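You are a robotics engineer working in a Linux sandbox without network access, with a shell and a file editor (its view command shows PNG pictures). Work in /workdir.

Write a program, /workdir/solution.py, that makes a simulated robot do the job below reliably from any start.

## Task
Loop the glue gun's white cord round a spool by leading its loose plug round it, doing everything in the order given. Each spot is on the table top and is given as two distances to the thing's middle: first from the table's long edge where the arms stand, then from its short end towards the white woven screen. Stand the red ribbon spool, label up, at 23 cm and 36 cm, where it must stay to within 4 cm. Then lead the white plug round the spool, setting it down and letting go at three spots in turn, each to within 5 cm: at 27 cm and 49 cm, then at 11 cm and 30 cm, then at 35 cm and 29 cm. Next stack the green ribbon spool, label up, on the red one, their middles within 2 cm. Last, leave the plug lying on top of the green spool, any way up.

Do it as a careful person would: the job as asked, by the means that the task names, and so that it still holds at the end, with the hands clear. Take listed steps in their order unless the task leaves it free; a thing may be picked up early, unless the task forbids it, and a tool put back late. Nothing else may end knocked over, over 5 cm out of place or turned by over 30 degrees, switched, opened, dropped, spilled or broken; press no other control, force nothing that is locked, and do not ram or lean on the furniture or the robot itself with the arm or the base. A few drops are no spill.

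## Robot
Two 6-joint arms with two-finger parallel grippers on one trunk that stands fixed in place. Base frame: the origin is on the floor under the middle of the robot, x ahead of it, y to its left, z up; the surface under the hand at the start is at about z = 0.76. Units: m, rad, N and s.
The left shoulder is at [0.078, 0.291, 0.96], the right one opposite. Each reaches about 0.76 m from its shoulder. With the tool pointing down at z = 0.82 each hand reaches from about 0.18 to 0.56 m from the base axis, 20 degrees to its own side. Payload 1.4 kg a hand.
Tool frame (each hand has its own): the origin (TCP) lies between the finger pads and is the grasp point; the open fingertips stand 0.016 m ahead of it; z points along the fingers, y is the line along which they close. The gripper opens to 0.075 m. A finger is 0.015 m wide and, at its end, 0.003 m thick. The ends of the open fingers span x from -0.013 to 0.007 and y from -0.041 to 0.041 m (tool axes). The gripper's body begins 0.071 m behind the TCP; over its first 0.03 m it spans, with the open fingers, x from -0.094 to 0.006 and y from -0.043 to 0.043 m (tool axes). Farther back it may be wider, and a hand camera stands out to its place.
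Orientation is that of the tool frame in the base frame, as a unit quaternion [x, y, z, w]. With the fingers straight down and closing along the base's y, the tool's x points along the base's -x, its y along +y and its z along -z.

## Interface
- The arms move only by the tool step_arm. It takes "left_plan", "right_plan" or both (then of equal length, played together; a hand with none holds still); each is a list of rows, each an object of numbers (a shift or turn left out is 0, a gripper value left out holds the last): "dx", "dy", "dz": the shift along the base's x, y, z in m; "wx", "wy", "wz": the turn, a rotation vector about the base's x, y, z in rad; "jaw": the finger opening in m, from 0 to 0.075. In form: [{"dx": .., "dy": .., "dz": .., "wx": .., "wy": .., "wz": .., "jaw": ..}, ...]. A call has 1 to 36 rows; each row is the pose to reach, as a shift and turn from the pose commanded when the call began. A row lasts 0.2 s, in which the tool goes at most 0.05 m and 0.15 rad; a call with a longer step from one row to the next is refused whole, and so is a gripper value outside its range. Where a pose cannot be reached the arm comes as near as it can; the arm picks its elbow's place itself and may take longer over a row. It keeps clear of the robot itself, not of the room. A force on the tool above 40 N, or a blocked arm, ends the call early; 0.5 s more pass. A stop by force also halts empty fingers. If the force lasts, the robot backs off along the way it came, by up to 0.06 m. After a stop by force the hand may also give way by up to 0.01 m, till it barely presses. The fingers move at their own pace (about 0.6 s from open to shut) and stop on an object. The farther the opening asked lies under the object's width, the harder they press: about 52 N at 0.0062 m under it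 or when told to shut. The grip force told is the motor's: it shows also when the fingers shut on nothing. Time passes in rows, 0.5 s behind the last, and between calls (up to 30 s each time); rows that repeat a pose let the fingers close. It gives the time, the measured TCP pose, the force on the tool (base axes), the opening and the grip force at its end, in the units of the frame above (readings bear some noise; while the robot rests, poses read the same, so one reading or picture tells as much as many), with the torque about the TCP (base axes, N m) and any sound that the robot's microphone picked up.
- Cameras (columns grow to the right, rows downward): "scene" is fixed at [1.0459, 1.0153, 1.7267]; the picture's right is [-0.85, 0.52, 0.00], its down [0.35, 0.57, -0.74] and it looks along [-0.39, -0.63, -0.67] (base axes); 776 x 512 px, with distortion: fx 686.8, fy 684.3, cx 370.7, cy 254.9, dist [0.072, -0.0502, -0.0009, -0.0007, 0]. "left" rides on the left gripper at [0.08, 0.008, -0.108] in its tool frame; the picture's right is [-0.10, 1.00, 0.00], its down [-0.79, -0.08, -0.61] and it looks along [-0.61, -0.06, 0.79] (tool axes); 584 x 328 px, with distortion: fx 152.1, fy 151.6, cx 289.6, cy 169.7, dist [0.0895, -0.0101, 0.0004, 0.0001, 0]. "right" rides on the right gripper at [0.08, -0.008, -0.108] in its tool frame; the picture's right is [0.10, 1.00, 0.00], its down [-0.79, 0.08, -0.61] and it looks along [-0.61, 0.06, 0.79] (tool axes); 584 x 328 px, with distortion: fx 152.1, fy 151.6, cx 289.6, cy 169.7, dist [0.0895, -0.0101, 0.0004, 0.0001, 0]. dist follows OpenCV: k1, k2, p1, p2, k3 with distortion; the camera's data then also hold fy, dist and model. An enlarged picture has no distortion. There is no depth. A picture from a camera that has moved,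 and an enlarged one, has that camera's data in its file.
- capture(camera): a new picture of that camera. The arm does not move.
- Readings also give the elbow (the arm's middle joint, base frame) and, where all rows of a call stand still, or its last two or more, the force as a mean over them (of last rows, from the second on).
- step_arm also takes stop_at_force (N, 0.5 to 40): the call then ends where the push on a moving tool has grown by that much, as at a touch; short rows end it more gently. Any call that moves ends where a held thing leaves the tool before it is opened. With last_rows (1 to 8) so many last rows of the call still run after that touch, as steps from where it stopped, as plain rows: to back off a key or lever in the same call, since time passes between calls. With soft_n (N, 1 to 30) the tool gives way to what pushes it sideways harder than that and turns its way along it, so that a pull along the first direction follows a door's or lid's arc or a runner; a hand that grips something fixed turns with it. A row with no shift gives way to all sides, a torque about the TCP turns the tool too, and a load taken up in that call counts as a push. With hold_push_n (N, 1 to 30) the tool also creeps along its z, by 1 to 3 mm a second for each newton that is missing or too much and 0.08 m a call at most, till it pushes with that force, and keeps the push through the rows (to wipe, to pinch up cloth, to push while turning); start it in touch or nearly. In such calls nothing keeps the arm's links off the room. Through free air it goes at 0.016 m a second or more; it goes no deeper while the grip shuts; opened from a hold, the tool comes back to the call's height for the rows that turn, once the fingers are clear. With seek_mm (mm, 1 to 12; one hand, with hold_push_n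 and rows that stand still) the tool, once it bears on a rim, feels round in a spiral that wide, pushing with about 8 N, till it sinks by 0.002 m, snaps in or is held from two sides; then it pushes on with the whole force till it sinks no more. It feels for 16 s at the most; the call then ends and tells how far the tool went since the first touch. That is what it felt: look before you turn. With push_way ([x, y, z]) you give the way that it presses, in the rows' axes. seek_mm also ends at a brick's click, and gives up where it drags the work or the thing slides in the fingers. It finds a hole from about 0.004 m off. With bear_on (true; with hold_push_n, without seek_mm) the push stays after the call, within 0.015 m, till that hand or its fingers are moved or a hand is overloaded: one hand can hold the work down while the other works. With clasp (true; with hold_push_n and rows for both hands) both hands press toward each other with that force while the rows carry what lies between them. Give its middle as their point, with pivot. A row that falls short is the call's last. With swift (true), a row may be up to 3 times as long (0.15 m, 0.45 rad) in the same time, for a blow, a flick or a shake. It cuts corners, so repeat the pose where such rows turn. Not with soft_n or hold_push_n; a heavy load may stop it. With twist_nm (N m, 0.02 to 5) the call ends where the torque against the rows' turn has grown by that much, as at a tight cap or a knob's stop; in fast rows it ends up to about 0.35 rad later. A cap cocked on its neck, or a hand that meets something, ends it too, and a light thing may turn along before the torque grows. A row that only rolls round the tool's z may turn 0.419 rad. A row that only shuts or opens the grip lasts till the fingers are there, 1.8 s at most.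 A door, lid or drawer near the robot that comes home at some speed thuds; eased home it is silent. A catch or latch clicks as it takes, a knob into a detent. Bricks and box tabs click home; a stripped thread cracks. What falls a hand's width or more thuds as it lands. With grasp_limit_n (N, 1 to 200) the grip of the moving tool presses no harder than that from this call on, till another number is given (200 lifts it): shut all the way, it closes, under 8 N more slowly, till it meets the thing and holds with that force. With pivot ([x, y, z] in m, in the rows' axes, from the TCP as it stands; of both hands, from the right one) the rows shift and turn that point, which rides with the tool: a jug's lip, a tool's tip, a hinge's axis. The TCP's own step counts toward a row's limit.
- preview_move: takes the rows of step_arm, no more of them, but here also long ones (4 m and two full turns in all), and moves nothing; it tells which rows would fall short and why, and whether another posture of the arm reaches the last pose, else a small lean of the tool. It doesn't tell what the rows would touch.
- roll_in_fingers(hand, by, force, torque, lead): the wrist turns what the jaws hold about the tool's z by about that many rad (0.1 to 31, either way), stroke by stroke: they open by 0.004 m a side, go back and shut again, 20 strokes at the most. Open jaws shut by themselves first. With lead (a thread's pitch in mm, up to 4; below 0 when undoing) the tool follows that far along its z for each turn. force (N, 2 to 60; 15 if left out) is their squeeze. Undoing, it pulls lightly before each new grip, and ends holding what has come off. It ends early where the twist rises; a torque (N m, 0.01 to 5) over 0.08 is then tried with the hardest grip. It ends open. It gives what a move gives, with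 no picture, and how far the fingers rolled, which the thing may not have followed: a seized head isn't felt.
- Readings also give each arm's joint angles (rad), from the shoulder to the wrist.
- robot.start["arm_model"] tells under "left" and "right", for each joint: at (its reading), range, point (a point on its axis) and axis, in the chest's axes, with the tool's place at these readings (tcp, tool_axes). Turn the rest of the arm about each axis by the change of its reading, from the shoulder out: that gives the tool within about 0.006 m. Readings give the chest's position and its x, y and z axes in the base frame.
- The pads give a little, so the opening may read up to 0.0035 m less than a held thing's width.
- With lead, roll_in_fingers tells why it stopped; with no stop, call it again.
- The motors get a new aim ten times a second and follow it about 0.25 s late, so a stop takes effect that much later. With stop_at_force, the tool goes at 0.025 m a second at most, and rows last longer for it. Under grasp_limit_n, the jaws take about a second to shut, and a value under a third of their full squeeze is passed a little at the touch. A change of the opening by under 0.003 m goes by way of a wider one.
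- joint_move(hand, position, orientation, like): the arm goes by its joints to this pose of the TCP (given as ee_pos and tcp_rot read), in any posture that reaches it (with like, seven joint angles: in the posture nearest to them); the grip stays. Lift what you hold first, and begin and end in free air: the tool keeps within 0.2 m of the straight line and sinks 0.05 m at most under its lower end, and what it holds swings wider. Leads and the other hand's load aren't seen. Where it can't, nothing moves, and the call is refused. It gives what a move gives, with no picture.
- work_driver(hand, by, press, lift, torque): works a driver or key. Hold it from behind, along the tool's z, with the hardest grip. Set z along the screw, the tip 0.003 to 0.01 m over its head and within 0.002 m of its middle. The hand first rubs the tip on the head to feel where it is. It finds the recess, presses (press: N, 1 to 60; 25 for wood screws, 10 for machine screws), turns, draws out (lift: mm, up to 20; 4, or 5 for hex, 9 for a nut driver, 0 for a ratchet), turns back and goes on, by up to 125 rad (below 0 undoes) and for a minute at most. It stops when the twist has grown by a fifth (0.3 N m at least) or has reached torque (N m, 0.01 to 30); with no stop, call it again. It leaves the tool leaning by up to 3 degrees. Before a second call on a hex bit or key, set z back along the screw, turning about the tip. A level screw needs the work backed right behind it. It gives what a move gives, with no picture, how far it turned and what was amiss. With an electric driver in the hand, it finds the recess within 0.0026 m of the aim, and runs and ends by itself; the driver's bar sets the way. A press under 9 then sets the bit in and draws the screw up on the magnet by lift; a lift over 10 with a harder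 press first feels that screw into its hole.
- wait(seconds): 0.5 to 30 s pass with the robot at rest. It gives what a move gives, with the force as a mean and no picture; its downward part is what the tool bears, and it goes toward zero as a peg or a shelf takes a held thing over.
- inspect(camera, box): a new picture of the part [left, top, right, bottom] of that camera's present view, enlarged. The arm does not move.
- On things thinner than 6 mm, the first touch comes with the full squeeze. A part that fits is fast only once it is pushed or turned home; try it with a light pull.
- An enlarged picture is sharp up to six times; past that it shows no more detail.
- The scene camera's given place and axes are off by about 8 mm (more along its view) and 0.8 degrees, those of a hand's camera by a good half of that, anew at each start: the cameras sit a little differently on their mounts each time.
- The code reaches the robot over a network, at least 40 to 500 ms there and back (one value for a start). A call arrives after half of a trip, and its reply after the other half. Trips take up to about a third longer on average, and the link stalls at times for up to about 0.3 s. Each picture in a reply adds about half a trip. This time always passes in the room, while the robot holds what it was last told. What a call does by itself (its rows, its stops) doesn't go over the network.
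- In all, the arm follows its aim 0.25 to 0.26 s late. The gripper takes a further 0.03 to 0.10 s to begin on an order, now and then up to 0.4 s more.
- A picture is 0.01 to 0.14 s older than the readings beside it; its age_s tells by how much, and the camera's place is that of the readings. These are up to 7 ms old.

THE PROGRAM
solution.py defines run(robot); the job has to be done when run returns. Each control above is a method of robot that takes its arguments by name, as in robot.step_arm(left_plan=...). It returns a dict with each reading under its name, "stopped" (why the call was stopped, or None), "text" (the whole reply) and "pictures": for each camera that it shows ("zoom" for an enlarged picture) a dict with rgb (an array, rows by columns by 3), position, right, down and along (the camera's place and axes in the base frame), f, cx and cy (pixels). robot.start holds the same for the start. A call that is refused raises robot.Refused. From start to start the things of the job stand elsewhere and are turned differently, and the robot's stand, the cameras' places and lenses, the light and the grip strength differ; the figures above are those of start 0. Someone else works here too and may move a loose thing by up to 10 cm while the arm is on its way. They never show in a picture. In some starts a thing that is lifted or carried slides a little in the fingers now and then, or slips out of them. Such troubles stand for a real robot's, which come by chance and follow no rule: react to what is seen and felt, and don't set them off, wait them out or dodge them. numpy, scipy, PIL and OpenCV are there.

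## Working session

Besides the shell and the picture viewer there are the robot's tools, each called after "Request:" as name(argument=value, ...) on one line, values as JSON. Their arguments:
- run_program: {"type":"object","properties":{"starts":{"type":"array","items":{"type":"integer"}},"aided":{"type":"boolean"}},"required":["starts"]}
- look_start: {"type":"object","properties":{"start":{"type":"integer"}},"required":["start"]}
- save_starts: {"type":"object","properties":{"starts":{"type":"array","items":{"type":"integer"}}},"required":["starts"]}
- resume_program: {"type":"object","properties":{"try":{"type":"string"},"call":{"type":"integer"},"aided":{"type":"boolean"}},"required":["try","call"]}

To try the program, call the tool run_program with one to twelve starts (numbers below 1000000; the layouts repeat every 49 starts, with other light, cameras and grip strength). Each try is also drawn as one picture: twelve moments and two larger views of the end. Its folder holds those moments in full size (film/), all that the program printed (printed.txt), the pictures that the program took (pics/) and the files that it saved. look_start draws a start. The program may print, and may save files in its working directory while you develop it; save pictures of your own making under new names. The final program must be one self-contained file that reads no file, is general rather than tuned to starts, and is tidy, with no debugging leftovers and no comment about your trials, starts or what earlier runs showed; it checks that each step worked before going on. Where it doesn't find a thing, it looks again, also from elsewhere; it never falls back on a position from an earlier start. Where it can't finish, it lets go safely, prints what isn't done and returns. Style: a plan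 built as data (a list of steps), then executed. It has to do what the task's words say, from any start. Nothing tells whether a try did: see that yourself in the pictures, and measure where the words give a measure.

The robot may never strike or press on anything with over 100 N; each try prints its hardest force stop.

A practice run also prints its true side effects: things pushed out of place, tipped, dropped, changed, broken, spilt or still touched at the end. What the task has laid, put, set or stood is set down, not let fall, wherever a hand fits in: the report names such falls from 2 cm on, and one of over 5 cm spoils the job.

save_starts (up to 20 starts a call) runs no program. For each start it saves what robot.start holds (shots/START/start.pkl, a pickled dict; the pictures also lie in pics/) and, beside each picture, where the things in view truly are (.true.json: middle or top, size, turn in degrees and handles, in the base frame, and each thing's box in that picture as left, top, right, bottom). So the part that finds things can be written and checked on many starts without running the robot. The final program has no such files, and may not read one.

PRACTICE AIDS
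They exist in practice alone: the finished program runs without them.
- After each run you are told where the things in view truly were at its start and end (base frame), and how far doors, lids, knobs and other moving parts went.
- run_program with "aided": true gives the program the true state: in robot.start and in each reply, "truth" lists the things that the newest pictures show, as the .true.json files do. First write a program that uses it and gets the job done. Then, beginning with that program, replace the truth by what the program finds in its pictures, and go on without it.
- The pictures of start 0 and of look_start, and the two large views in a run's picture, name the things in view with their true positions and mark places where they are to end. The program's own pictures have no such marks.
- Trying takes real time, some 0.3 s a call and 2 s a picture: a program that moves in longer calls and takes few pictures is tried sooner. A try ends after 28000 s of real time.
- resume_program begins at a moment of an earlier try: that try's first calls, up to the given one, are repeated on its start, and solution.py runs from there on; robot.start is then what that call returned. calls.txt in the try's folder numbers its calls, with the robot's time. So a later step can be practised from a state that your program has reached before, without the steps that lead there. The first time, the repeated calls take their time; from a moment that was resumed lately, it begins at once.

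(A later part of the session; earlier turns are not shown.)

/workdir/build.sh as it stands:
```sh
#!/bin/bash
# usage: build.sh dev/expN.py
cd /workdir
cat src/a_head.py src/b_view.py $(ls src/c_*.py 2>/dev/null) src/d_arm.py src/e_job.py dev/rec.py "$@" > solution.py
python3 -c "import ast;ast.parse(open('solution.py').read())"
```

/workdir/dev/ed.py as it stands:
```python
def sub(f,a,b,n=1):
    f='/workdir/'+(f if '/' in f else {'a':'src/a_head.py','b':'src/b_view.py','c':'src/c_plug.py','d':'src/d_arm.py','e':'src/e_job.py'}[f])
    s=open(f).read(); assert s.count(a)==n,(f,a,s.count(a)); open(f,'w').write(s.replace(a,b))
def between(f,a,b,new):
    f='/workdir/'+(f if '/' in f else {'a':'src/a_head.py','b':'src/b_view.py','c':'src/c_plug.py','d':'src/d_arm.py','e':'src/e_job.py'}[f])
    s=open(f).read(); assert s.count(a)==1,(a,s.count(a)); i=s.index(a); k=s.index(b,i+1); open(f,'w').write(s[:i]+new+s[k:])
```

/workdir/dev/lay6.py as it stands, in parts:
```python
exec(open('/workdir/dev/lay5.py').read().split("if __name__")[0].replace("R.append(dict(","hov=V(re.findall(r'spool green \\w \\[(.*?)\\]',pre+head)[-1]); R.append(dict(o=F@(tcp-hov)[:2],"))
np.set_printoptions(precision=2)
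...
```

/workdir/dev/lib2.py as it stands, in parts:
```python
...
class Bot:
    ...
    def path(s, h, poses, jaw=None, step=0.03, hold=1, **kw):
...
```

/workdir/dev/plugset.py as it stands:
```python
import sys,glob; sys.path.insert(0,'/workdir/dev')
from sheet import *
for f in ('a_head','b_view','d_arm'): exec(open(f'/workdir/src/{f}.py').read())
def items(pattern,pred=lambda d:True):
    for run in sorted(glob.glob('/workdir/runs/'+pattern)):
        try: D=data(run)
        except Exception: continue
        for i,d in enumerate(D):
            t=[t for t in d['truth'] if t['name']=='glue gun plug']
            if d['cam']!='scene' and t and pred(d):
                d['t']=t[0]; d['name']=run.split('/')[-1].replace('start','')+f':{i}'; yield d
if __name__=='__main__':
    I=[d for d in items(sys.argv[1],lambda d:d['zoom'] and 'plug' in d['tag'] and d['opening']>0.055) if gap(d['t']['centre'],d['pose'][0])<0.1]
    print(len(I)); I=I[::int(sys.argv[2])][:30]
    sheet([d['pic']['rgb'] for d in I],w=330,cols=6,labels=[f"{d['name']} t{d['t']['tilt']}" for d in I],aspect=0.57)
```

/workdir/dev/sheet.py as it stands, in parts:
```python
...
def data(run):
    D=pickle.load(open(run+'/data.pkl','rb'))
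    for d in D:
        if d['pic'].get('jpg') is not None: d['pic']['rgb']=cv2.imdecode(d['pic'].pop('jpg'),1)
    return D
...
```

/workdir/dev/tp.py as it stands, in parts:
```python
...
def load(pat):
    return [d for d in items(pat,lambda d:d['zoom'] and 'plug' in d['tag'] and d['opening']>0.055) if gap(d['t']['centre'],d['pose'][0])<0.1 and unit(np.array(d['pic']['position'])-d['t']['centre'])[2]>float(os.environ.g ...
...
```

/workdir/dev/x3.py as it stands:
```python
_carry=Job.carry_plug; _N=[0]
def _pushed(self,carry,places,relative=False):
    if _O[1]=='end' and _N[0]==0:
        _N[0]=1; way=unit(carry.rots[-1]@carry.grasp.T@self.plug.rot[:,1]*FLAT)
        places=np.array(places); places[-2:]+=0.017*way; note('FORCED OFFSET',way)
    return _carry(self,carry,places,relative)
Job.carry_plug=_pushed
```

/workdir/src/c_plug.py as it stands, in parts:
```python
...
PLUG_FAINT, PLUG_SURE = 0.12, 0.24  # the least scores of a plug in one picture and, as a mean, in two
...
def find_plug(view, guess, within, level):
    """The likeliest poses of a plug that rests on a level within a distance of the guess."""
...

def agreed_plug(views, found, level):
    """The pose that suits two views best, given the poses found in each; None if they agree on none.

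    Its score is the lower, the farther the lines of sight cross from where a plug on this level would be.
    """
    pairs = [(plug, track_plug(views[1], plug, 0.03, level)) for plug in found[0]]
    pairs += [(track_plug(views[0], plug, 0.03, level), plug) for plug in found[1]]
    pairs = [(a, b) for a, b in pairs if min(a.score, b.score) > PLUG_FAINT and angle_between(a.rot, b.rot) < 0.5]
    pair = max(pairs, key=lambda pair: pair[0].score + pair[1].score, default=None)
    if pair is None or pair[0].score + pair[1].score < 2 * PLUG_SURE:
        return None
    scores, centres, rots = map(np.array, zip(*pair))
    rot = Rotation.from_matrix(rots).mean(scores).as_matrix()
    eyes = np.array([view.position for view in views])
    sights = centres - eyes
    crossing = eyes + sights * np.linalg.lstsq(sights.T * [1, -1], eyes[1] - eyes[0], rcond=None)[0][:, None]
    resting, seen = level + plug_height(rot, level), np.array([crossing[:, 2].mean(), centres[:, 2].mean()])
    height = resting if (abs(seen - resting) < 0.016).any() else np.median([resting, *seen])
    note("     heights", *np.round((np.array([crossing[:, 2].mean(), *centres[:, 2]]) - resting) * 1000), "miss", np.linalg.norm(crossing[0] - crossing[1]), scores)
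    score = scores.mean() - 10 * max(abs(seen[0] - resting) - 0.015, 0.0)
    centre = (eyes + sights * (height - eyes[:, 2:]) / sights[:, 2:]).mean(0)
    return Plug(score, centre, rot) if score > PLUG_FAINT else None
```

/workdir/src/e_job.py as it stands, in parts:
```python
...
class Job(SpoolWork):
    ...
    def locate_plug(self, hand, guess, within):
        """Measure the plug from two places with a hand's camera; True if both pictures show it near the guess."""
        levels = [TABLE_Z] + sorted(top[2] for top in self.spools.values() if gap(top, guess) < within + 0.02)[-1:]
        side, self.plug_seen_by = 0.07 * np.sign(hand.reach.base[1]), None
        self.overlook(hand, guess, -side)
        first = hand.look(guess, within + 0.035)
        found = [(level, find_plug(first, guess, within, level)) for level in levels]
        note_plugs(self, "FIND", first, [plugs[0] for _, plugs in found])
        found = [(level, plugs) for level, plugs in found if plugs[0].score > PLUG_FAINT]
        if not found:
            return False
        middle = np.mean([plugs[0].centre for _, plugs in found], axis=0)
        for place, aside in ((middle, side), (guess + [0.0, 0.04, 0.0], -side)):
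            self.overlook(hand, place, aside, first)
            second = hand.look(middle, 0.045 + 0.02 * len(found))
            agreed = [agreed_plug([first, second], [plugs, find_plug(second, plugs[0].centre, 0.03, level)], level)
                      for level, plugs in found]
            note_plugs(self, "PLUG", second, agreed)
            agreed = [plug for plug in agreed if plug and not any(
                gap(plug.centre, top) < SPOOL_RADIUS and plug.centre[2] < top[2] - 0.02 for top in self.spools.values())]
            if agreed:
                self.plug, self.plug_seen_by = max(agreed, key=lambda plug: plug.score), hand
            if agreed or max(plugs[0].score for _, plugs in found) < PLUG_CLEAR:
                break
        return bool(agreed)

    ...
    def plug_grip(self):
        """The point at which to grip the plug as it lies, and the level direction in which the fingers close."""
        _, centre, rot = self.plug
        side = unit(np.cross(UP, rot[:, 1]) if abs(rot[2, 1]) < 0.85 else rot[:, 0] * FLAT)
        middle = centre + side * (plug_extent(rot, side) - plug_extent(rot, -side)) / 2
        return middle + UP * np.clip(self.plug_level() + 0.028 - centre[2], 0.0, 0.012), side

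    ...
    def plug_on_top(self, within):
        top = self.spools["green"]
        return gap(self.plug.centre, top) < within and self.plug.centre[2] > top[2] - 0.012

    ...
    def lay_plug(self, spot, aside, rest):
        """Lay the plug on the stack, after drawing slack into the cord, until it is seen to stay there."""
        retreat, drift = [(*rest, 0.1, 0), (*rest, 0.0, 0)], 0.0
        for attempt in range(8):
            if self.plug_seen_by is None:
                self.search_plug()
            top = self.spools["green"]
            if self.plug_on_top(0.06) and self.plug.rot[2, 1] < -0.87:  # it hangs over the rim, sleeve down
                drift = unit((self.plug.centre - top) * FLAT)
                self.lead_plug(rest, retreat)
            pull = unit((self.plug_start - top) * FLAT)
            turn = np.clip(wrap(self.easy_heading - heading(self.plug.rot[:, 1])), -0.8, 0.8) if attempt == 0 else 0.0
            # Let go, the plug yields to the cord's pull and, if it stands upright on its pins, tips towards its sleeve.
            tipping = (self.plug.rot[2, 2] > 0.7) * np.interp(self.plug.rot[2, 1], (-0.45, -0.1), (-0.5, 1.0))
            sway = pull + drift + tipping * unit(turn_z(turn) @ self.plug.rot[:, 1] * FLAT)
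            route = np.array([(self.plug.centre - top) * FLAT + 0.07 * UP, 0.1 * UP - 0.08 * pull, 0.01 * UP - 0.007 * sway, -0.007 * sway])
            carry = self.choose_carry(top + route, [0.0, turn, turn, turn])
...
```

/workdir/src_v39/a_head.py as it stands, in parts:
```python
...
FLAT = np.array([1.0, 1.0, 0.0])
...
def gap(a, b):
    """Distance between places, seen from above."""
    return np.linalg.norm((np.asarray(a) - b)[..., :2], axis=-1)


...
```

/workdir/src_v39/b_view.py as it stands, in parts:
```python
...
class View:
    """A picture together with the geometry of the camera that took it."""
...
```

```bash
cd /workdir && python3 - <<'EOF'
import sys; sys.path.insert(0,'/workdir/dev')
from ed import *
sub('e','''if abs(rot[2, 1]) < 0.85 else rot[:, 0] * FLAT)''','''if abs(rot[2, 1]) < 0.7 else rot[:, 0] * FLAT)''')
sub('c','''def agreed_plug(views, found, level):
    """The pose that suits two views best, given the poses found in each; None if they agree on none.

    Its score is the lower, the farther the lines of sight cross from where a plug on this level would be.
    """''','''def agreed_plug(views, found, level, rim):
    """The pose that suits two views best, given the poses found in each; None if they agree on none.

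    Its score is the lower, the farther the lines of sight cross from where a plug on this level would be.
    Where they cross well above that, it may be propped on its cord against a spool whose top is as high as rim.
    """''')
sub('c','''    score = scores.mean() - 10 * max(abs(seen[0] - resting) - 0.015, 0.0)
''','''    score = scores.mean() - 10 * max(abs(seen[0] - resting) - 0.015, 0.0)
    if resting + 0.028 < seen[0] < rim + 0.03:
        height, score = seen[0], scores.mean() - 0.13
''')
sub('e','''find_plug(second, plugs[0].centre, 0.03, level)], level)
''','''find_plug(second, plugs[0].centre, 0.03, level)], level, levels[-1])
''')
sub('e','''            if self.plug_on_top(0.06) and self.plug.rot[2, 1] < -0.87:  # it hangs over the rim, sleeve down
''','''            if self.plug_on_top(0.07) and (self.plug.rot[2, 1] < -0.87 or not self.plug_on_top(0.04)):  # it hangs over the rim
''')
EOF
cat dev/top2.py | head -50; ls dev/*.py | tr '\n' ' '
```

```text
"""on-top pairs: replay locate_plug on logged first/second pictures"""
from tp import *
import tp,glob,re
tp.note=lambda *a:None
np.set_printoptions(precision=1,suppress=True)
def pose_text(rot):
    a=Rotation.from_matrix(rot).as_euler('ZXY',degrees=True); return f'{(a[0]+90+180)%360-180:.0f}/{a[1]:.0f}/{a[2]:.0f}'
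import pickle
if not os.path.exists('top2.pkl'):
    P=[]
    for r in sorted(glob.glob('/workdir/runs/03[4-9]*')+glob.glob('/workdir/runs/04*')):
        if not os.path.exists(r+'/data.pkl'): continue
        D=pickle.load(open(r+'/data.pkl','rb')); i=0; n=0
        while i<len(D)-1:
            a,b=D[i:i+2]; i+=1
            if not(a['tag'].endswith('locate_plug/look') and b['tag'].endswith('locate_plug/look') and 'shift' in a and 'shift' in b): continue
            t=[t for t in a['truth'] if 'plug' in t['name']]
            if not t or t[0]['centre'][2]<0.82: continue
            i+=1; n+=1
            if n<=(2 if '800066' not in r else 6): P.append((r.split('/')[-1].replace('start','')+':%d'%(i-2),a,b,t[0]))
    pickle.dump(P,open('top2.pkl','wb'))
P=pickle.load(open('top2.pkl','rb')); P=P[::int(os.environ.get('EVERY',1))]
def view(d):
    p=dict(d['pic']); p['rgb']=cv2.imdecode(p['jpg'],1); v=View(p,d['shift']); pos,rot=d['pose']
    return v
def one(x):
    name,a,b,t=x; first,second=view(a),view(b); C=np.array(t['centre']); guess=C+[-0.008,0.003,0.005]
    found=[(l,find_plug(first,guess,0.04,l)) for l in (0.76,0.828)]
    found=[(l,ps) for l,ps in found if ps[0].score>PLUG_FAINT]
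    ag=[agreed_plug([first,second],[ps,find_plug(second,ps[0].centre,0.03,l)],l) for l,ps in found]
    ag=sorted([p for p in ag if p and not(gap(p.centre,C)<0.025 and p.centre[2]<0.808)],key=lambda p:-p.score)
    if not ag: return name,None
    p=ag[0]; return name,(p.score,(p.centre-0.0095*p.rot[:,2]-C)*100,np.degrees(np.arccos(p.rot[2,2]))-t['tilt'],pose_text(p.rot))
if __name__=='__main__':
    from multiprocessing import Pool
    R=Pool(2).map(one,P); pickle.dump(R,open(sys.argv[1],'wb'))
    ok=[r for n,r in R if r and abs(r[1][2])<2.5 and abs(r[2])<25]
    print(len(R),'none',sum(r is None for n,r in R),'ok',len(ok),'mean',np.mean([r[1] for r in ok],0),'sd',np.std([r[1] for r in ok],0))
    for n,r in R:
        if not(r and abs(r[1][2])<2.5 and abs(r[2])<25) or '800066' in n: print(n,*(['%.2f'%r[0],r[1],'%.0f'%r[2],r[3]] if r else ['none']))
dev/bias.py dev/br2.py dev/brief.py dev/c_plug_old.py dev/cal.py dev/cal2.py dev/cam.py dev/cand.py dev/cord.py dev/cross.py dev/cross2.py dev/ed.py dev/el0.py dev/el1.py dev/el2.py dev/exp1.py dev/exp2.py dev/exp3.py dev/exp4.py dev/exp5.py dev/exp6.py dev/exp7.py dev/far.py dev/far2.py dev/fd.py dev/feat.py dev/fits.py dev/fp.py dev/fs.py dev/gr.py dev/gz.py dev/h1.py dev/h2.py dev/hang.py dev/ih.py dev/ih2.py dev/ihset.py dev/kin.py dev/lay.py dev/lay2.py dev/lay3.py dev/lay4.py dev/lay5.py dev/lay6.py dev/learn.py dev/lib0.py dev/lib1.py dev/lib2.py dev/loop1.py dev/m2.py dev/mean.py dev/mk.py dev/mont.py dev/off.py dev/off2.py dev/old18.py dev/pb.py dev/pb2.py dev/ph.py dev/pk.py dev/plugset.py dev/probe.py dev/ps.py dev/push.py dev/reach.py dev/rec.py dev/resume.py dev/s1.py dev/sb.py dev/sb2.py dev/sb3.py dev/sb4.py dev/sc.py dev/sh1.py dev/sh2.py dev/sh3.py dev/sh4.py dev/sheet.py dev/spset.py dev/stages.py dev/t.py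 dev/tb.py dev/top.py dev/top2.py dev/tp.py dev/tp2.py dev/tp3.py dev/tp4.py dev/tp5.py dev/truthplug.py dev/ts.py dev/tv.py dev/whole.py dev/x.py dev/x2.py dev/x3.py dev/zb.py 
```

```bash
cd /workdir/dev && cat tp.py | head -20; cat resume.py; cat > hang2.py <<'EOF'
"""pairs with the plug hanging or near the rim: replay locate_plug"""
from tp import *
import tp,glob,re,pickle
tp.note=lambda *a:None
np.set_printoptions(precision=1,suppress=True)
def pose_text(rot):
    a=Rotation.from_matrix(rot).as_euler('ZXY',degrees=True); return f'{(a[0]+90+180)%360-180:.0f}/{a[1]:.0f}/{a[2]:.0f}'
P=[]
for r in sorted(glob.glob('/workdir/runs/03[4-9]*')+glob.glob('/workdir/runs/04*')):
    if not os.path.exists(r+'/data.pkl'): continue
    if not re.search('034_start1027|038_start196018|038_start600007|041_start800066|042_start800115|043',r): continue
    D=pickle.load(open(r+'/data.pkl','rb')); i=0; n=0
    while i<len(D)-1:
        a,b=D[i:i+2]; i+=1
        if not(a['tag'].endswith('locate_plug/look') and b['tag'].endswith('locate_plug/look') and 'shift' in a and 'shift' in b): continue
        t=[t for t in a['truth'] if 'plug' in t['name']]; g=[t for t in a['truth'] if 'spool' in t['name'] and t['centre'][2]>0.805]
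        if not t or not g or t[0]['centre'][2]<0.80: continue
        i+=1; n+=1
        if n<=3: P.append((r.split('/')[-1].replace('start','')+':%d'%(i-2),a,b,t[0],np.array(g[0]['centre'])+[0,0,0.017]))
def view(d):
    p=dict(d['pic']); p['rgb']=cv2.imdecode(p['jpg'],1); return View(p,d['shift'])
def one(x):
    name,a,b,t,top=x; first,second=view(a),view(b); C=np.array(t['centre']); guess=top+[0,0,0.025] if gap(top,C)<0.03 else top+[0,0,0.025]+0.3*(C-top)*FLAT
    found=[(l,find_plug(first,guess,0.04,l)) for l in (0.76,0.828)]
    found=[(l,ps) for l,ps in found if ps[0].score>PLUG_FAINT]
    ag=[agreed_plug([first,second],[ps,find_plug(second,ps[0].centre,0.03,l)],l,0.828) for l,ps in found]
    ag=sorted([p for p in ag if p and not(gap(p.centre,top)<0.035 and p.centre[2]<0.808)],key=lambda p:-p.score)
    print(name,'true',(C-top)*100,t['tilt'],*[f'| {p.score:.2f} {(p.centre-0.0095*p.rot[:,2]-C)*100} tilt {np.degrees(np.arccos(p.rot[2,2])):.0f} {pose_text(p.rot)}' for p in ag],flush=True)
if __name__=='__main__':
    from multiprocessing import Pool
    Pool(2).map(one,P,1)
EOF
time python3 hang2.py
```

```text
import os; os.environ['OMP_NUM_THREADS']='1'
from plugset import *
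import time
_s=open('/workdir/src/c_plug.py').read()
for _r in os.environ.get('SUB','').split(';'):
    if _r: _a,_b=_r.split('=>'); assert _a in _s,_a; _s=_s.replace(_a,_b)
exec(_s); cv2.setNumThreads(1)
def view_of(d):
    v=View(d['pic']); pos,rot=d['pose']; v.hide(pos+hand_solids(d['opening'])@rot.T); return v
def draw(v,c,R_,edges=False):
    e=EdgeMap(v,c,0.05); im=np.ascontiguousarray(cv2.resize(v.sample(e.points)[0],None,fx=2,fy=2)); im=np.clip((im-im.mean())*1.5+150,0,255).astype(np.uint8)
    if edges: im=np.dstack([cv2.resize(np.hypot(e.sharp[...,0],e.sharp[...,1]),None,fx=2,fy=2)*255]*3).astype(np.uint8)
    p,w,l=plug_outline(c[None],R_[None],v.position)
    for q in e.pixels(p[0][l[0]>0]): cv2.circle(im,tuple((q*2+0.5).round().astype(int)),1,(255,0,0),-1)
    return im
def one(d,within=0.04):
    v=view_of(d); t=d['t']; C=np.array(t['centre']); lev=TABLE_Z+(0 if C[2]<0.80 else 0.068 if C[2]>0.83 else 0.034)
    t0=time.time(); s,c,R_=find_plug(v,C+[0.01,-0.01,0.005],within,lev)
    e=(s,gap(c,C)*1000,(c[2]-C[2])*1000,np.degrees(min(wrap(heading(R_[:,1])-np.radians(t['yaw']+90)),wrap(heading(R_[:,0])-np.radians(t['yaw'])),key=abs)),np.degrees(np.arccos(R_[2,2]))-t['tilt'],time.time()-t0)
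    return e,c,R_

def resumed(robot,layout):
    class R: pass
    robot=_Rec(robot)
    robot.start=_pickle.load(open(f'/workdir/shots/{layout}/start.pkl','rb'))
    j=Job(robot); j.link.reading=robot.wait(seconds=0.5)
    for h in j.hands: h.aim=h.pose()
    return robot,j
def snap(j,tag):
    r=j.link.robot.capture(camera='scene'); _DATA[-1]['tag']=tag
    t=_TRUTH['plug']; note(tag,'plug',t['centre'],t['yaw'],t['tilt'],[x['centre'] for x in r['truth'] if x['name']=='ribbon spool'],[(x['centre'],x['yaw']) for x in r['truth'] if x['name'] in('hot glue gun','wooden slat')],'call',j.link.robot.n)
034_1027:94 true [0.2 3.9 0.5] 12 | 0.70 [ 0.5 -0.8  1.5] tilt 12 -66/-12/2 | 0.39 [ 1.1 -1.2  1.2] tilt 16 -70/8/14
034_1027:106 true [1.1 0.5 1.6] 42 | 0.65 [ 0.7 -0.9  0.1] tilt 36 -59/-36/5
038_196018:79 true [-0.7 -0.9  1.4] 50 | 0.53 [ 0.1 -0.3  0.1] tilt 46 -135/-46/5
035_441043:93 true [ 0.9 -0.1  1.6] 45 | 0.41 [ 0.1 -0.1 -0. ] tilt 46 37/-46/-9 | 0.23 [ 0.7  0.  -0.9] tilt 37 45/-37/-3
038_196018:92 true [ 4.  -1.5  0.9] 44 | 0.49 [ 0.8 -0.4 -1.3] tilt 33 -125/-10/-31 | 0.46 [ 0.7 -0.5 -1. ] tilt 28 -126/-9/-27
038_196018:104 true [-0.1  1.9  1.9] 35 | 0.60 [ 0.1 -0.1 -0. ] tilt 31 -129/-30/-7 | 0.20 [ 0.4 -0.6 -1.6] tilt 23 -134/-22/-7
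038_600007:76 true [-2.2 -2.9  0.4] 8 | 0.37 [ 0.4 -0.6  0.3] tilt 24 56/-21/-11 | 0.34 [ 0.3 -0.6 -0.9] tilt 8 56/-8/-1
038_600007:80 true [-2.2 -2.9  0.4] 8 | 0.50 [-0.2 -0.7  1.6] tilt 12 58/-12/0 | 0.26 [ 0.3 -0.5  0.4] tilt 11 58/-10/-4
041_800066:93 true [2.3 1.6 1.9] 90 | 0.23 [-0.   0.  -0.1] tilt 92 -30/-84/-106
038_600007:90 true [-0.2  0.4  1.6] 41 | 0.48 [ 0.2 -0.3 -0. ] tilt 42 59/-42/1
041_800066:117 true [3.1 1.6 1.7] 90
041_800066:109 true [3.1 1.6 1.7] 90 | 0.35 [-0.1 -0.5  0.3] tilt 100 -111/-79/168 | 0.20 [ 0.3 -0.8 -0.5] tilt 104 -61/-73/-144
042_800115:93 true [10.9  4.8  3.7] 59
042_800115:84 true [2.  1.9 1.8] 90 | 0.33 [ 0.3 -0.4  0.1] tilt 93 -28/-78/-106
042_800115:115 true [ 1.5 -1.   1.8] 48 | 0.50 [ 0.3 -0.2 -0.2] tilt 53 108/-47/29
043_800019:77 true [4.  2.6 0.5] 92
043_800015:93 true [ 0.9 -0.3  1.7] 49 | 0.32 [-0.3  0.4 -0.2] tilt 50 30/-49/-14 | 0.21 [ 0.3  0.3 -0.9] tilt 42 28/-37/-21
043_800021:87 true [ 1.8 -0.2  1.5] 49 | 0.54 [ 0.6 -0.6  0.3] tilt 41 -52/-39/15
043_800025:81 true [0.9 1.3 1.4] 50 | 0.38 [ 0.5 -0.1 -0. ] tilt 49 48/-49/0 | 0.25 [ 0.5  0.  -0.4] tilt 42 45/-42/1
043_800115:94 true [ 0.3 -2.8  1.8] 53 | 0.65 [0.6 0.1 0. ] tilt 57 46/-27/-53
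043_800164:111 true [-2.2 -2.   1.7] 45 | 0.61 [ 0.3 -0.   0.3] tilt 51 11/-23/-47 | 0.18 [ 2.  -0.3 -1.8] tilt 52 29/9/-51
real	2m58.832s
user	5m40.812s
sys	0m0.595s
```

```bash
cd /workdir && ./build.sh dev/x.py dev/x3.py
```

```text
(no output)
```

Request:
run_program(starts=[800019,800068,800017,800066,800029,800033,800037,800041], aided=true)

```text
start 800019: the program ran to its end; ended at 579 s after 378 calls; force stops 0; side effects: none; picture: runs/044_start800019/film.png
truly, at the start (base frame, m): ribbon spool middle [0.455, -0.03, 0.777], turned 78.0 degrees; craft table far end top [0.55, 0.28, 0.76], turned 0.0 degrees; glue gun plug middle [0.61, -0.012, 0.78], turned -23.0 degrees; craft table top [0.66, -0.45, 0.76], turned 0.0 degrees; ribbon spool middle [0.308, -0.087, 0.777], turned -103.0 degrees; small wooden block middle [0.33, -0.28, 0.765], turned 0.0 degrees; small wooden block middle [0.25, -0.28, 0.765], turned 0.0 degrees; small wooden block middle [0.41, -0.28, 0.765], turned 0.0 degrees; craft adhesive tube middle [0.52, -0.18, 0.771], turned 90.0 degrees; small wooden block middle [0.45, -0.36, 0.765], turned 0.0 degrees; adhesive tube cap middle [0.582, -0.18, 0.779], turned 90.0 degrees; wooden plaque middle [0.55, -0.28, 0.767], turned 0.0 degrees; candle holder middle [0.318, -0.456, 0.822], turned 0.0 degrees; round glass plate middle [0.32, -0.46, 0.762], turned 0.0 degrees; square base board middle [0.545, -0.42, 0.766], turned 0.0 degrees
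truly, at the end (base frame, m): ribbon spool middle [0.426, 0.127, 0.777], turned 92.0 degrees; craft table far end top [0.55, 0.28, 0.76], turned 0.0 degrees; glue gun plug middle [0.446, 0.132, 0.842], turned -45.0 degrees; craft table top [0.66, -0.45, 0.76], turned 0.0 degrees; ribbon spool middle [0.429, 0.126, 0.811], turned -72.0 degrees; candle holder middle [0.318, -0.456, 0.822], turned 0.0 degrees; round glass plate middle [0.32, -0.46, 0.762], turned 0.0 degrees; small wooden block middle [0.25, -0.28, 0.765], turned 0.0 degrees; small wooden block middle [0.33, -0.28, 0.765], turned 0.0 degrees; small wooden block middle [0.45, -0.36, 0.765], turned 0.0 degrees; small wooden block middle [0.41, -0.28, 0.765], turned 0.0 degrees; wooden slat middle [0.237, -0.77, 0.773], turned 90.0 degrees; square base board middle [0.545, -0.42, 0.766], turned 0.0 degrees; wooden slat middle [0.286, -0.77, 0.773], turned 90.0 degrees; wooden slat middle [0.337, -0.77, 0.773], turned 90.0 degrees; paint brush middle [0.562, -0.55, 0.767], turned -17.0 degrees
truly, parts that move: loaded glue stick slides from 0 (shut) to 134 (open) mm: 0 at the start, 0 to 0 on the way, 0 at the end; glue gun trigger turns from 0 (shut) to 20 (open) degrees: -0 at the start, -0 to -0 on the way, -0 at the end; glue gun stand turns from 0 (shut) to 120 (open) degrees: -0 at the start, -0 to -0 on the way, -0 at the end

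start 800068: the program ran to its end; ended at 964 s after 480 calls; force stops 2, the hardest at 42 N; side effects: none; picture: runs/044_start800068/film.png
truly, at the start (base frame, m): ribbon spool middle [0.455, -0.03, 0.777], turned 78.0 degrees; craft table far end top [0.55, 0.28, 0.76], turned 0.0 degrees; glue gun plug middle [0.61, -0.012, 0.78], turned -23.0 degrees; craft table top [0.66, -0.45, 0.76], turned 0.0 degrees; ribbon spool middle [0.308, -0.087, 0.777], turned -103.0 degrees; small wooden block middle [0.33, -0.28, 0.765], turned 0.0 degrees; small wooden block middle [0.25, -0.28, 0.765], turned 0.0 degrees; small wooden block middle [0.41, -0.28, 0.765], turned 0.0 degrees; craft adhesive tube middle [0.52, -0.18, 0.771], turned 90.0 degrees; adhesive tube cap middle [0.582, -0.18, 0.779], turned 90.0 degrees; small wooden block middle [0.45, -0.36, 0.765], turned 0.0 degrees; wooden plaque middle [0.55, -0.28, 0.767], turned 0.0 degrees; candle holder middle [0.318, -0.456, 0.822], turned 0.0 degrees; round glass plate middle [0.32, -0.46, 0.762], turned 0.0 degrees; square base board middle [0.545, -0.42, 0.766], turned 0.0 degrees
truly, at the end (base frame, m): ribbon spool middle [0.425, 0.1, 0.777], turned 85.0 degrees; craft table far end top [0.55, 0.28, 0.76], turned 0.0 degrees; glue gun plug middle [0.431, 0.104, 0.842], turned -41.0 degrees; craft table top [0.66, -0.45, 0.76], turned 0.0 degrees; ribbon spool middle [0.425, 0.092, 0.811], turned -83.0 degrees; candle holder middle [0.318, -0.456, 0.822], turned 0.0 degrees; round glass plate middle [0.32, -0.46, 0.762], turned 0.0 degrees; small wooden block middle [0.25, -0.28, 0.765], turned 0.0 degrees; small wooden block middle [0.33, -0.28, 0.765], turned 0.0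 degrees; small wooden block middle [0.45, -0.36, 0.765], turned 0.0 degrees; small wooden block middle [0.41, -0.28, 0.765], turned 0.0 degrees; wooden slat middle [0.237, -0.77, 0.773], turned 90.0 degrees; square base board middle [0.545, -0.42, 0.766], turned 0.0 degrees; wooden slat middle [0.286, -0.77, 0.773], turned 90.0 degrees; wooden slat middle [0.337, -0.77, 0.773], turned 90.0 degrees; paint brush middle [0.562, -0.55, 0.767], turned -17.0 degrees
truly, parts that move: loaded glue stick slides from 0 (shut) to 134 (open) mm: 0 at the start, 0 to 0 on the way, 0 at the end; glue gun stand turns from 0 (shut) to 120 (open) degrees: -0 at the start, -0 to -0 on the way, -0 at the end; glue gun switch slides from 0 (shut) to 9 (open) mm: 9 at the start, 9 to 9 on the way, 9 at the end; glue gun trigger turns from 0 (shut) to 20 (open) degrees: -0 at the start, -0 to -0 on the way, -0 at the end

start 800017: the program ran to its end; ended at 680 s after 425 calls; force stops 0; side effects: none; picture: runs/044_start800017/film.png
truly, at the start (base frame, m): ribbon spool middle [0.513, -0.094, 0.777], turned 46.0 degrees; craft table far end top [0.55, 0.23, 0.76], turned 0.0 degrees; glue gun plug middle [0.675, -0.026, 0.78], turned -41.0 degrees; craft table top [0.66, -0.5, 0.76], turned 0.0 degrees; ribbon spool middle [0.292, -0.176, 0.777], turned -105.0 degrees; candle holder middle [0.318, -0.506, 0.822], turned 0.0 degrees; round glass plate middle [0.32, -0.51, 0.762], turned 0.0 degrees; small wooden block middle [0.45, -0.41, 0.765], turned 0.0 degrees; small wooden block middle [0.33, -0.33, 0.765], turned 0.0 degrees; small wooden block middle [0.25, -0.33, 0.765], turned 0.0 degrees; small wooden block middle [0.41, -0.33, 0.765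], turned 0.0 degrees; square base board middle [0.545, -0.47, 0.766], turned 0.0 degrees; paint brush middle [0.562, -0.6, 0.767], turned -17.0 degrees; stir stick middle [0.538, -0.678, 0.761], turned 14.0 degrees; wooden slat middle [0.337, -0.82, 0.773], turned 90.0 degrees; wooden slat middle [0.286, -0.82, 0.773], turned 90.0 degrees
truly, at the end (base frame, m): ribbon spool middle [0.421, 0.102, 0.777], turned 67.0 degrees; craft table far end top [0.55, 0.23, 0.76], turned 0.0 degrees; glue gun plug middle [0.422, 0.088, 0.847], turned -34.0 degrees; craft table top [0.66, -0.5, 0.76], turned 0.0 degrees; ribbon spool middle [0.423, 0.095, 0.811], turned -72.0 degrees; candle holder middle [0.318, -0.506, 0.822], turned 0.0 degrees; round glass plate middle [0.32, -0.51, 0.762], turned 0.0 degrees; small wooden block middle [0.25, -0.33, 0.765], turned 0.0 degrees; small wooden block middle [0.33, -0.33, 0.765], turned 0.0 degrees; small wooden block middle [0.41, -0.33, 0.765], turned 0.0 degrees; small wooden block middle [0.45, -0.41, 0.765], turned 0.0 degrees; square base board middle [0.545, -0.47, 0.766], turned 0.0 degrees; wooden plaque middle [0.55, -0.33, 0.767], turned 0.0 degrees; wooden slat middle [0.237, -0.82, 0.773], turned 90.0 degrees; wooden slat middle [0.286, -0.82, 0.773], turned 90.0 degrees; craft adhesive tube middle [0.52, -0.23, 0.771], turned 90.0 degrees
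truly, parts that move: glue gun trigger turns from 0 (shut) to 20 (open) degrees: -0 at the start, -0 to -0 on the way, -0 at the end; loaded glue stick slides from 0 (shut) to 134 (open) mm: 0 at the start, 0 to 0 on the way, 0 at the end; glue gun switch slides from 0 (shut) to 9 (open) mm: 9 at the start, 9 to 9 on the way, 9 at the end; glue gun stand turns from 0 (shut) to 120 (open) degrees: -0 at the start, -0 to -0 on the way, -0 at the end

start 800066: the program ran to its end; ended at 573 s after 362 calls; force stops 0; side effects: none; picture: runs/044_start800066/film.png
truly, at the start (base frame, m): ribbon spool middle [0.513, -0.094, 0.777], turned 46.0 degrees; craft table far end top [0.55, 0.23, 0.76], turned 0.0 degrees; glue gun plug middle [0.675, -0.026, 0.78], turned -41.0 degrees; craft table top [0.66, -0.5, 0.76], turned 0.0 degrees; ribbon spool middle [0.292, -0.176, 0.777], turned -105.0 degrees; candle holder middle [0.318, -0.506, 0.822], turned 0.0 degrees; round glass plate middle [0.32, -0.51, 0.762], turned 0.0 degrees; small wooden block middle [0.45, -0.41, 0.765], turned 0.0 degrees; small wooden block middle [0.33, -0.33, 0.765], turned 0.0 degrees; small wooden block middle [0.25, -0.33, 0.765], turned 0.0 degrees; small wooden block middle [0.41, -0.33, 0.765], turned 0.0 degrees; square base board middle [0.545, -0.47, 0.766], turned 0.0 degrees; paint brush middle [0.562, -0.6, 0.767], turned -17.0 degrees; stir stick middle [0.538, -0.678, 0.761], turned 14.0 degrees; wooden slat middle [0.337, -0.82, 0.773], turned 90.0 degrees; wooden slat middle [0.286, -0.82, 0.773], turned 90.0 degrees
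truly, at the end (base frame, m): ribbon spool middle [0.421, 0.108, 0.777], turned 64.0 degrees; craft table far end top [0.55, 0.23, 0.76], turned 0.0 degrees; glue gun plug middle [0.441, 0.112, 0.842], turned -44.0 degrees; craft table top [0.66, -0.5, 0.76], turned 0.0 degrees; ribbon spool middle [0.426, 0.108, 0.811], turned -74.0 degrees; candle holder middle [0.318, -0.506, 0.822], turned 0.0 degrees; round glass plate middle [0.32, -0.51, 0.762], turned 0.0 degrees; small wooden block middle [0.25, -0.33, 0.765], turned 0.0 degrees; small wooden block middle [0.33, -0.33, 0.765], turned 0.0 degrees; small wooden block middle [0.41, -0.33, 0.765], turned 0.0 degrees; small wooden block middle [0.45, -0.41, 0.765], turned 0.0 degrees; square base board middle [0.545, -0.47, 0.766], turned 0.0 degrees; wooden plaque middle [0.55, -0.33, 0.767], turned 0.0 degrees; wooden slat middle [0.237, -0.82, 0.773], turned 90.0 degrees; wooden slat middle [0.286, -0.82, 0.773], turned 90.0 degrees; craft adhesive tube middle [0.52, -0.23, 0.771], turned 90.0 degrees
truly, parts that move: glue gun stand turns from 0 (shut) to 120 (open) degrees: -0 at the start, -0 to -0 on the way, -0 at the end; glue gun trigger turns from 0 (shut) to 20 (open) degrees: -0 at the start, -0 to -0 on the way, -0 at the end; loaded glue stick slides from 0 (shut) to 134 (open) mm: 0 at the start, 0 to 0 on the way, 0 at the end; glue gun switch slides from 0 (shut) to 9 (open) mm: 9 at the start, 9 to 9 on the way, 9 at the end

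start 800029: the program ran to its end; ended at 603 s after 378 calls; force stops 0; side effects: none; picture: runs/044_start800029/film.png
truly, at the start (base frame, m): ribbon spool middle [0.446, -0.087, 0.777], turned 147.0 degrees; craft table far end top [0.55, 0.28, 0.76], turned 0.0 degrees; glue gun plug middle [0.634, -0.002, 0.78], turned -72.0 degrees; craft table top [0.66, -0.45, 0.76], turned 0.0 degrees; ribbon spool middle [0.305, -0.163, 0.777], turned 79.0 degrees; small wooden block middle [0.33, -0.28, 0.765], turned 0.0 degrees; small wooden block middle [0.25, -0.28, 0.765], turned 0.0 degrees; small wooden block middle [0.41, -0.28, 0.765], turned 0.0 degrees; craft adhesive tube middle [0.52, -0.18, 0.771], turned 90.0 degrees; small wooden block middle [0.45, -0.36, 0.765], turned 0.0 degrees; candle holder middle [0.318, -0.456, 0.822], turned 0.0 degrees; adhesive tube cap middle [0.582, -0.18, 0.779], turned 90.0 degrees; wooden plaque middle [0.55, -0.28, 0.767], turned 0.0 degrees; round glass plate middle [0.32, -0.46, 0.762], turned 0.0 degrees; square base board middle [0.545, -0.42, 0.766], turned 0.0 degrees
truly, at the end (base frame, m): ribbon spool middle [0.43, 0.131, 0.777], turned 166.0 degrees; craft table far end top [0.55, 0.28, 0.76], turned 0.0 degrees; glue gun plug middle [0.452, 0.135, 0.849], turned 3.0 degrees; craft table top [0.66, -0.45, 0.76], turned 0.0 degrees; ribbon spool middle [0.432, 0.131, 0.811], turned 109.0 degrees; candle holder middle [0.318, -0.456, 0.822], turned 0.0 degrees; round glass plate middle [0.32, -0.46, 0.762], turned 0.0 degrees; small wooden block middle [0.25, -0.28, 0.765], turned 0.0 degrees; small wooden block middle [0.33, -0.28, 0.765], turned 0.0 degrees; small wooden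 block middle [0.45, -0.36, 0.765], turned 0.0 degrees; small wooden block middle [0.41, -0.28, 0.765], turned 0.0 degrees; wooden slat middle [0.237, -0.77, 0.773], turned 90.0 degrees; wooden slat middle [0.286, -0.77, 0.773], turned 90.0 degrees; wooden slat middle [0.337, -0.77, 0.773], turned 90.0 degrees; square base board middle [0.545, -0.42, 0.766], turned 0.0 degrees; paint brush middle [0.562, -0.55, 0.767], turned -17.0 degrees
truly, parts that move: glue gun stand turns from 0 (shut) to 120 (open) degrees: -0 at the start, -0 to -0 on the way, -0 at the end; loaded glue stick slides from 0 (shut) to 134 (open) mm: 0 at the start, 0 to 0 on the way, 0 at the end; glue gun trigger turns from 0 (shut) to 20 (open) degrees: -0 at the start, -0 to -0 on the way, -0 at the end; glue gun switch slides from 0 (shut) to 9 (open) mm: 9 at the start, 9 to 9 on the way, 9 at the end

start 800033: the program ran to its end; ended at 830 s after 493 calls; force stops 0; side effects: none; picture: runs/044_start800033/film.png
truly, at the start (base frame, m): ribbon spool middle [0.467, -0.124, 0.777], turned 130.0 degrees; craft table far end top [0.5, 0.18, 0.76], turned 0.0 degrees; glue gun plug middle [0.614, -0.102, 0.78], turned -78.0 degrees; craft table top [0.61, -0.55, 0.76], turned 0.0 degrees; ribbon spool middle [0.331, -0.146, 0.777], turned 69.0 degrees; craft adhesive tube middle [0.47, -0.28, 0.771], turned 90.0 degrees; small wooden block middle [0.28, -0.38, 0.765], turned 0.0 degrees; small wooden block middle [0.36, -0.38, 0.765], turned 0.0 degrees; small wooden block middle [0.2, -0.38, 0.765], turned 0.0 degrees; adhesive tube cap middle [0.532, -0.28, 0.779], turned 90.0 degrees; wooden plaque middle [0.5, -0.38, 0.767], turned 0.0 degrees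; small wooden block middle [0.4, -0.46, 0.765], turned 0.0 degrees; wooden slat middle [0.673, -0.18, 0.773], turned 90.0 degrees; candle holder middle [0.268, -0.556, 0.822], turned 0.0 degrees
truly, at the end (base frame, m): ribbon spool middle [0.39, 0.031, 0.777], turned 153.0 degrees; craft table far end top [0.5, 0.18, 0.76], turned 0.0 degrees; glue gun plug middle [0.394, 0.033, 0.848], turned 17.0 degrees; craft table top [0.61, -0.55, 0.76], turned 0.0 degrees; ribbon spool middle [0.392, 0.029, 0.811], turned 101.0 degrees; candle holder middle [0.268, -0.556, 0.822], turned 0.0 degrees; small wooden block middle [0.2, -0.38, 0.765], turned 0.0 degrees; small wooden block middle [0.28, -0.38, 0.765], turned 0.0 degrees; round glass plate middle [0.27, -0.56, 0.762], turned 0.0 degrees; small wooden block middle [0.36, -0.38, 0.765], turned 0.0 degrees; small wooden block middle [0.4, -0.46, 0.765], turned 0.0 degrees; square base board middle [0.495, -0.52, 0.766], turned 0.0 degrees; wooden plaque middle [0.5, -0.38, 0.767], turned 0.0 degrees; craft adhesive tube middle [0.47, -0.28, 0.771], turned 90.0 degrees; adhesive tube cap middle [0.532, -0.28, 0.779], turned 90.0 degrees; paint brush middle [0.512, -0.65, 0.767], turned -17.0 degrees
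truly, parts that move: front screen wing turns from 0 (shut) to 80 (open) degrees: 0 at the start, 0 to 0 on the way, 0 at the end; glue gun stand turns from 0 (shut) to 120 (open) degrees: -0 at the start, -0 to -0 on the way, -0 at the end; glue gun trigger turns from 0 (shut) to 20 (open) degrees: -0 at the start, -0 to -0 on the way, -0 at the end; loaded glue stick slides from 0 (shut) to 134 (open) mm: 0 at the start, 0 to 0 on the way, 0 at the end; glue gun switch slides from 0 (shut) to 9 (open) mm: 9 at the start, 9 to 9 on the way, 9 at the end

start 800037: the program ran to its end; ended at 896 s after 484 calls; force stops 0; side effects: none; picture: runs/044_start800037/film.png
truly, at the start (base frame, m): ribbon spool middle [0.495, -0.02, 0.777], turned 10.0 degrees; craft table far end top [0.6, 0.28, 0.76], turned 0.0 degrees; glue gun plug middle [0.685, -0.003, 0.78], turned -133.0 degrees; craft table top [0.71, -0.45, 0.76], turned 0.0 degrees; ribbon spool middle [0.369, -0.161, 0.777], turned 29.0 degrees; small wooden block middle [0.3, -0.28, 0.765], turned 0.0 degrees; small wooden block middle [0.38, -0.28, 0.765], turned 0.0 degrees; small wooden block middle [0.46, -0.28, 0.765], turned 0.0 degrees; craft adhesive tube middle [0.57, -0.18, 0.771], turned 90.0 degrees; small wooden block middle [0.5, -0.36, 0.765], turned 0.0 degrees; candle holder middle [0.368, -0.456, 0.822], turned 0.0 degrees; adhesive tube cap middle [0.632, -0.18, 0.779], turned 90.0 degrees; wooden plaque middle [0.6, -0.28, 0.767], turned 0.0 degrees; round glass plate middle [0.37, -0.46, 0.762], turned 0.0 degrees
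truly, at the end (base frame, m): ribbon spool middle [0.479, 0.137, 0.777], turned 29.0 degrees; craft table far end top [0.6, 0.28, 0.76], turned 0.0 degrees; glue gun plug middle [0.482, 0.14, 0.845], turned -126.0 degrees; craft table top [0.71, -0.45, 0.76], turned 0.0 degrees; ribbon spool middle [0.482, 0.134, 0.811], turned 35.0 degrees; candle holder middle [0.368, -0.456, 0.822], turned 0.0 degrees; round glass plate middle [0.37, -0.46, 0.762], turned 0.0 degrees; small wooden block middle [0.3, -0.28, 0.765], turned 0.0 degrees; small wooden block middle [0.38, -0.28, 0.765], turned 0.0 degrees; small wooden block middle [0.5, -0.36, 0.765], turned 0.0 degrees; small wooden block middle [0.46, -0.28, 0.765], turned 0.0 degrees; wooden slat middle [0.287, -0.77, 0.773], turned 90.0 degrees; wooden slat middle [0.336, -0.77, 0.773], turned 90.0 degrees; wooden slat middle [0.387, -0.77, 0.773], turned 90.0 degrees; square base board middle [0.595, -0.42, 0.766], turned 0.0 degrees
truly, parts that move: loaded glue stick slides from 0 (shut) to 134 (open) mm: 0 at the start, 0 to 0 on the way, 0 at the end; glue gun stand turns from 0 (shut) to 120 (open) degrees: -0 at the start, -0 to -0 on the way, -0 at the end; glue gun trigger turns from 0 (shut) to 20 (open) degrees: -0 at the start, -0 to -0 on the way, -0 at the end

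start 800041: the program ran to its end; ended at 693 s after 439 calls; force stops 0; side effects: none; picture: runs/044_start800041/film.png
truly, at the start (base frame, m): ribbon spool middle [0.459, -0.041, 0.777], turned -6.0 degrees; craft table far end top [0.5, 0.23, 0.76], turned 0.0 degrees; glue gun plug middle [0.551, -0.002, 0.78], turned 128.0 degrees; craft table top [0.61, -0.5, 0.76], turned 0.0 degrees; ribbon spool middle [0.211, -0.061, 0.777], turned -19.0 degrees; craft adhesive tube middle [0.47, -0.23, 0.771], turned 90.0 degrees; small wooden block middle [0.28, -0.33, 0.765], turned 0.0 degrees; small wooden block middle [0.36, -0.33, 0.765], turned 0.0 degrees; small wooden block middle [0.2, -0.33, 0.765], turned 0.0 degrees; adhesive tube cap middle [0.532, -0.23, 0.779], turned 90.0 degrees; wooden plaque middle [0.5, -0.33, 0.767], turned 0.0 degrees; small wooden block middle [0.4, -0.41, 0.765], turned 0.0 degrees; candle holder middle [0.268, -0.506, 0.822], turned 0.0 degrees; wooden slat middle [0.673, -0.13, 0.773], turned 90.0 degrees; round glass plate middle [0.27, -0.51, 0.762], turned 0.0 degrees; square base board middle [0.495, -0.47, 0.766], turned 0.0 degrees
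truly, at the end (base frame, m): ribbon spool middle [0.385, 0.1, 0.777], turned 15.0 degrees; craft table far end top [0.5, 0.23, 0.76], turned 0.0 degrees; glue gun plug middle [0.38, 0.101, 0.843], turned 144.0 degrees; craft table top [0.61, -0.5, 0.76], turned 0.0 degrees; ribbon spool middle [0.392, 0.098, 0.811], turned 37.0 degrees; candle holder middle [0.268, -0.506, 0.822], turned 0.0 degrees; round glass plate middle [0.27, -0.51, 0.762], turned 0.0 degrees; small wooden block middle [0.2, -0.33, 0.765], turned 0.0 degrees; small wooden block middle [0.28, -0.33, 0.765], turned 0.0 degrees; small wooden block middle [0.4, -0.41, 0.765], turned 0.0 degrees; small wooden block middle [0.36, -0.33, 0.765], turned 0.0 degrees; square base board middle [0.495, -0.47, 0.766], turned 0.0 degrees; wooden plaque middle [0.5, -0.33, 0.767], turned 0.0 degrees; paint brush middle [0.512, -0.6, 0.767], turned -17.0 degrees; craft adhesive tube middle [0.47, -0.23, 0.771], turned 90.0 degrees; stir stick middle [0.488, -0.678, 0.761], turned 14.0 degrees
truly, parts that move: glue gun stand turns from 0 (shut) to 120 (open) degrees: -0 at the start, -0 to -0 on the way, -0 at the end; glue gun trigger turns from 0 (shut) to 20 (open) degrees: -0 at the start, -0 to -0 on the way, -0 at the end; loaded glue stick slides from 0 (shut) to 134 (open) mm: 0 at the start, 0 to 0 on the way, 0 at the end
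```

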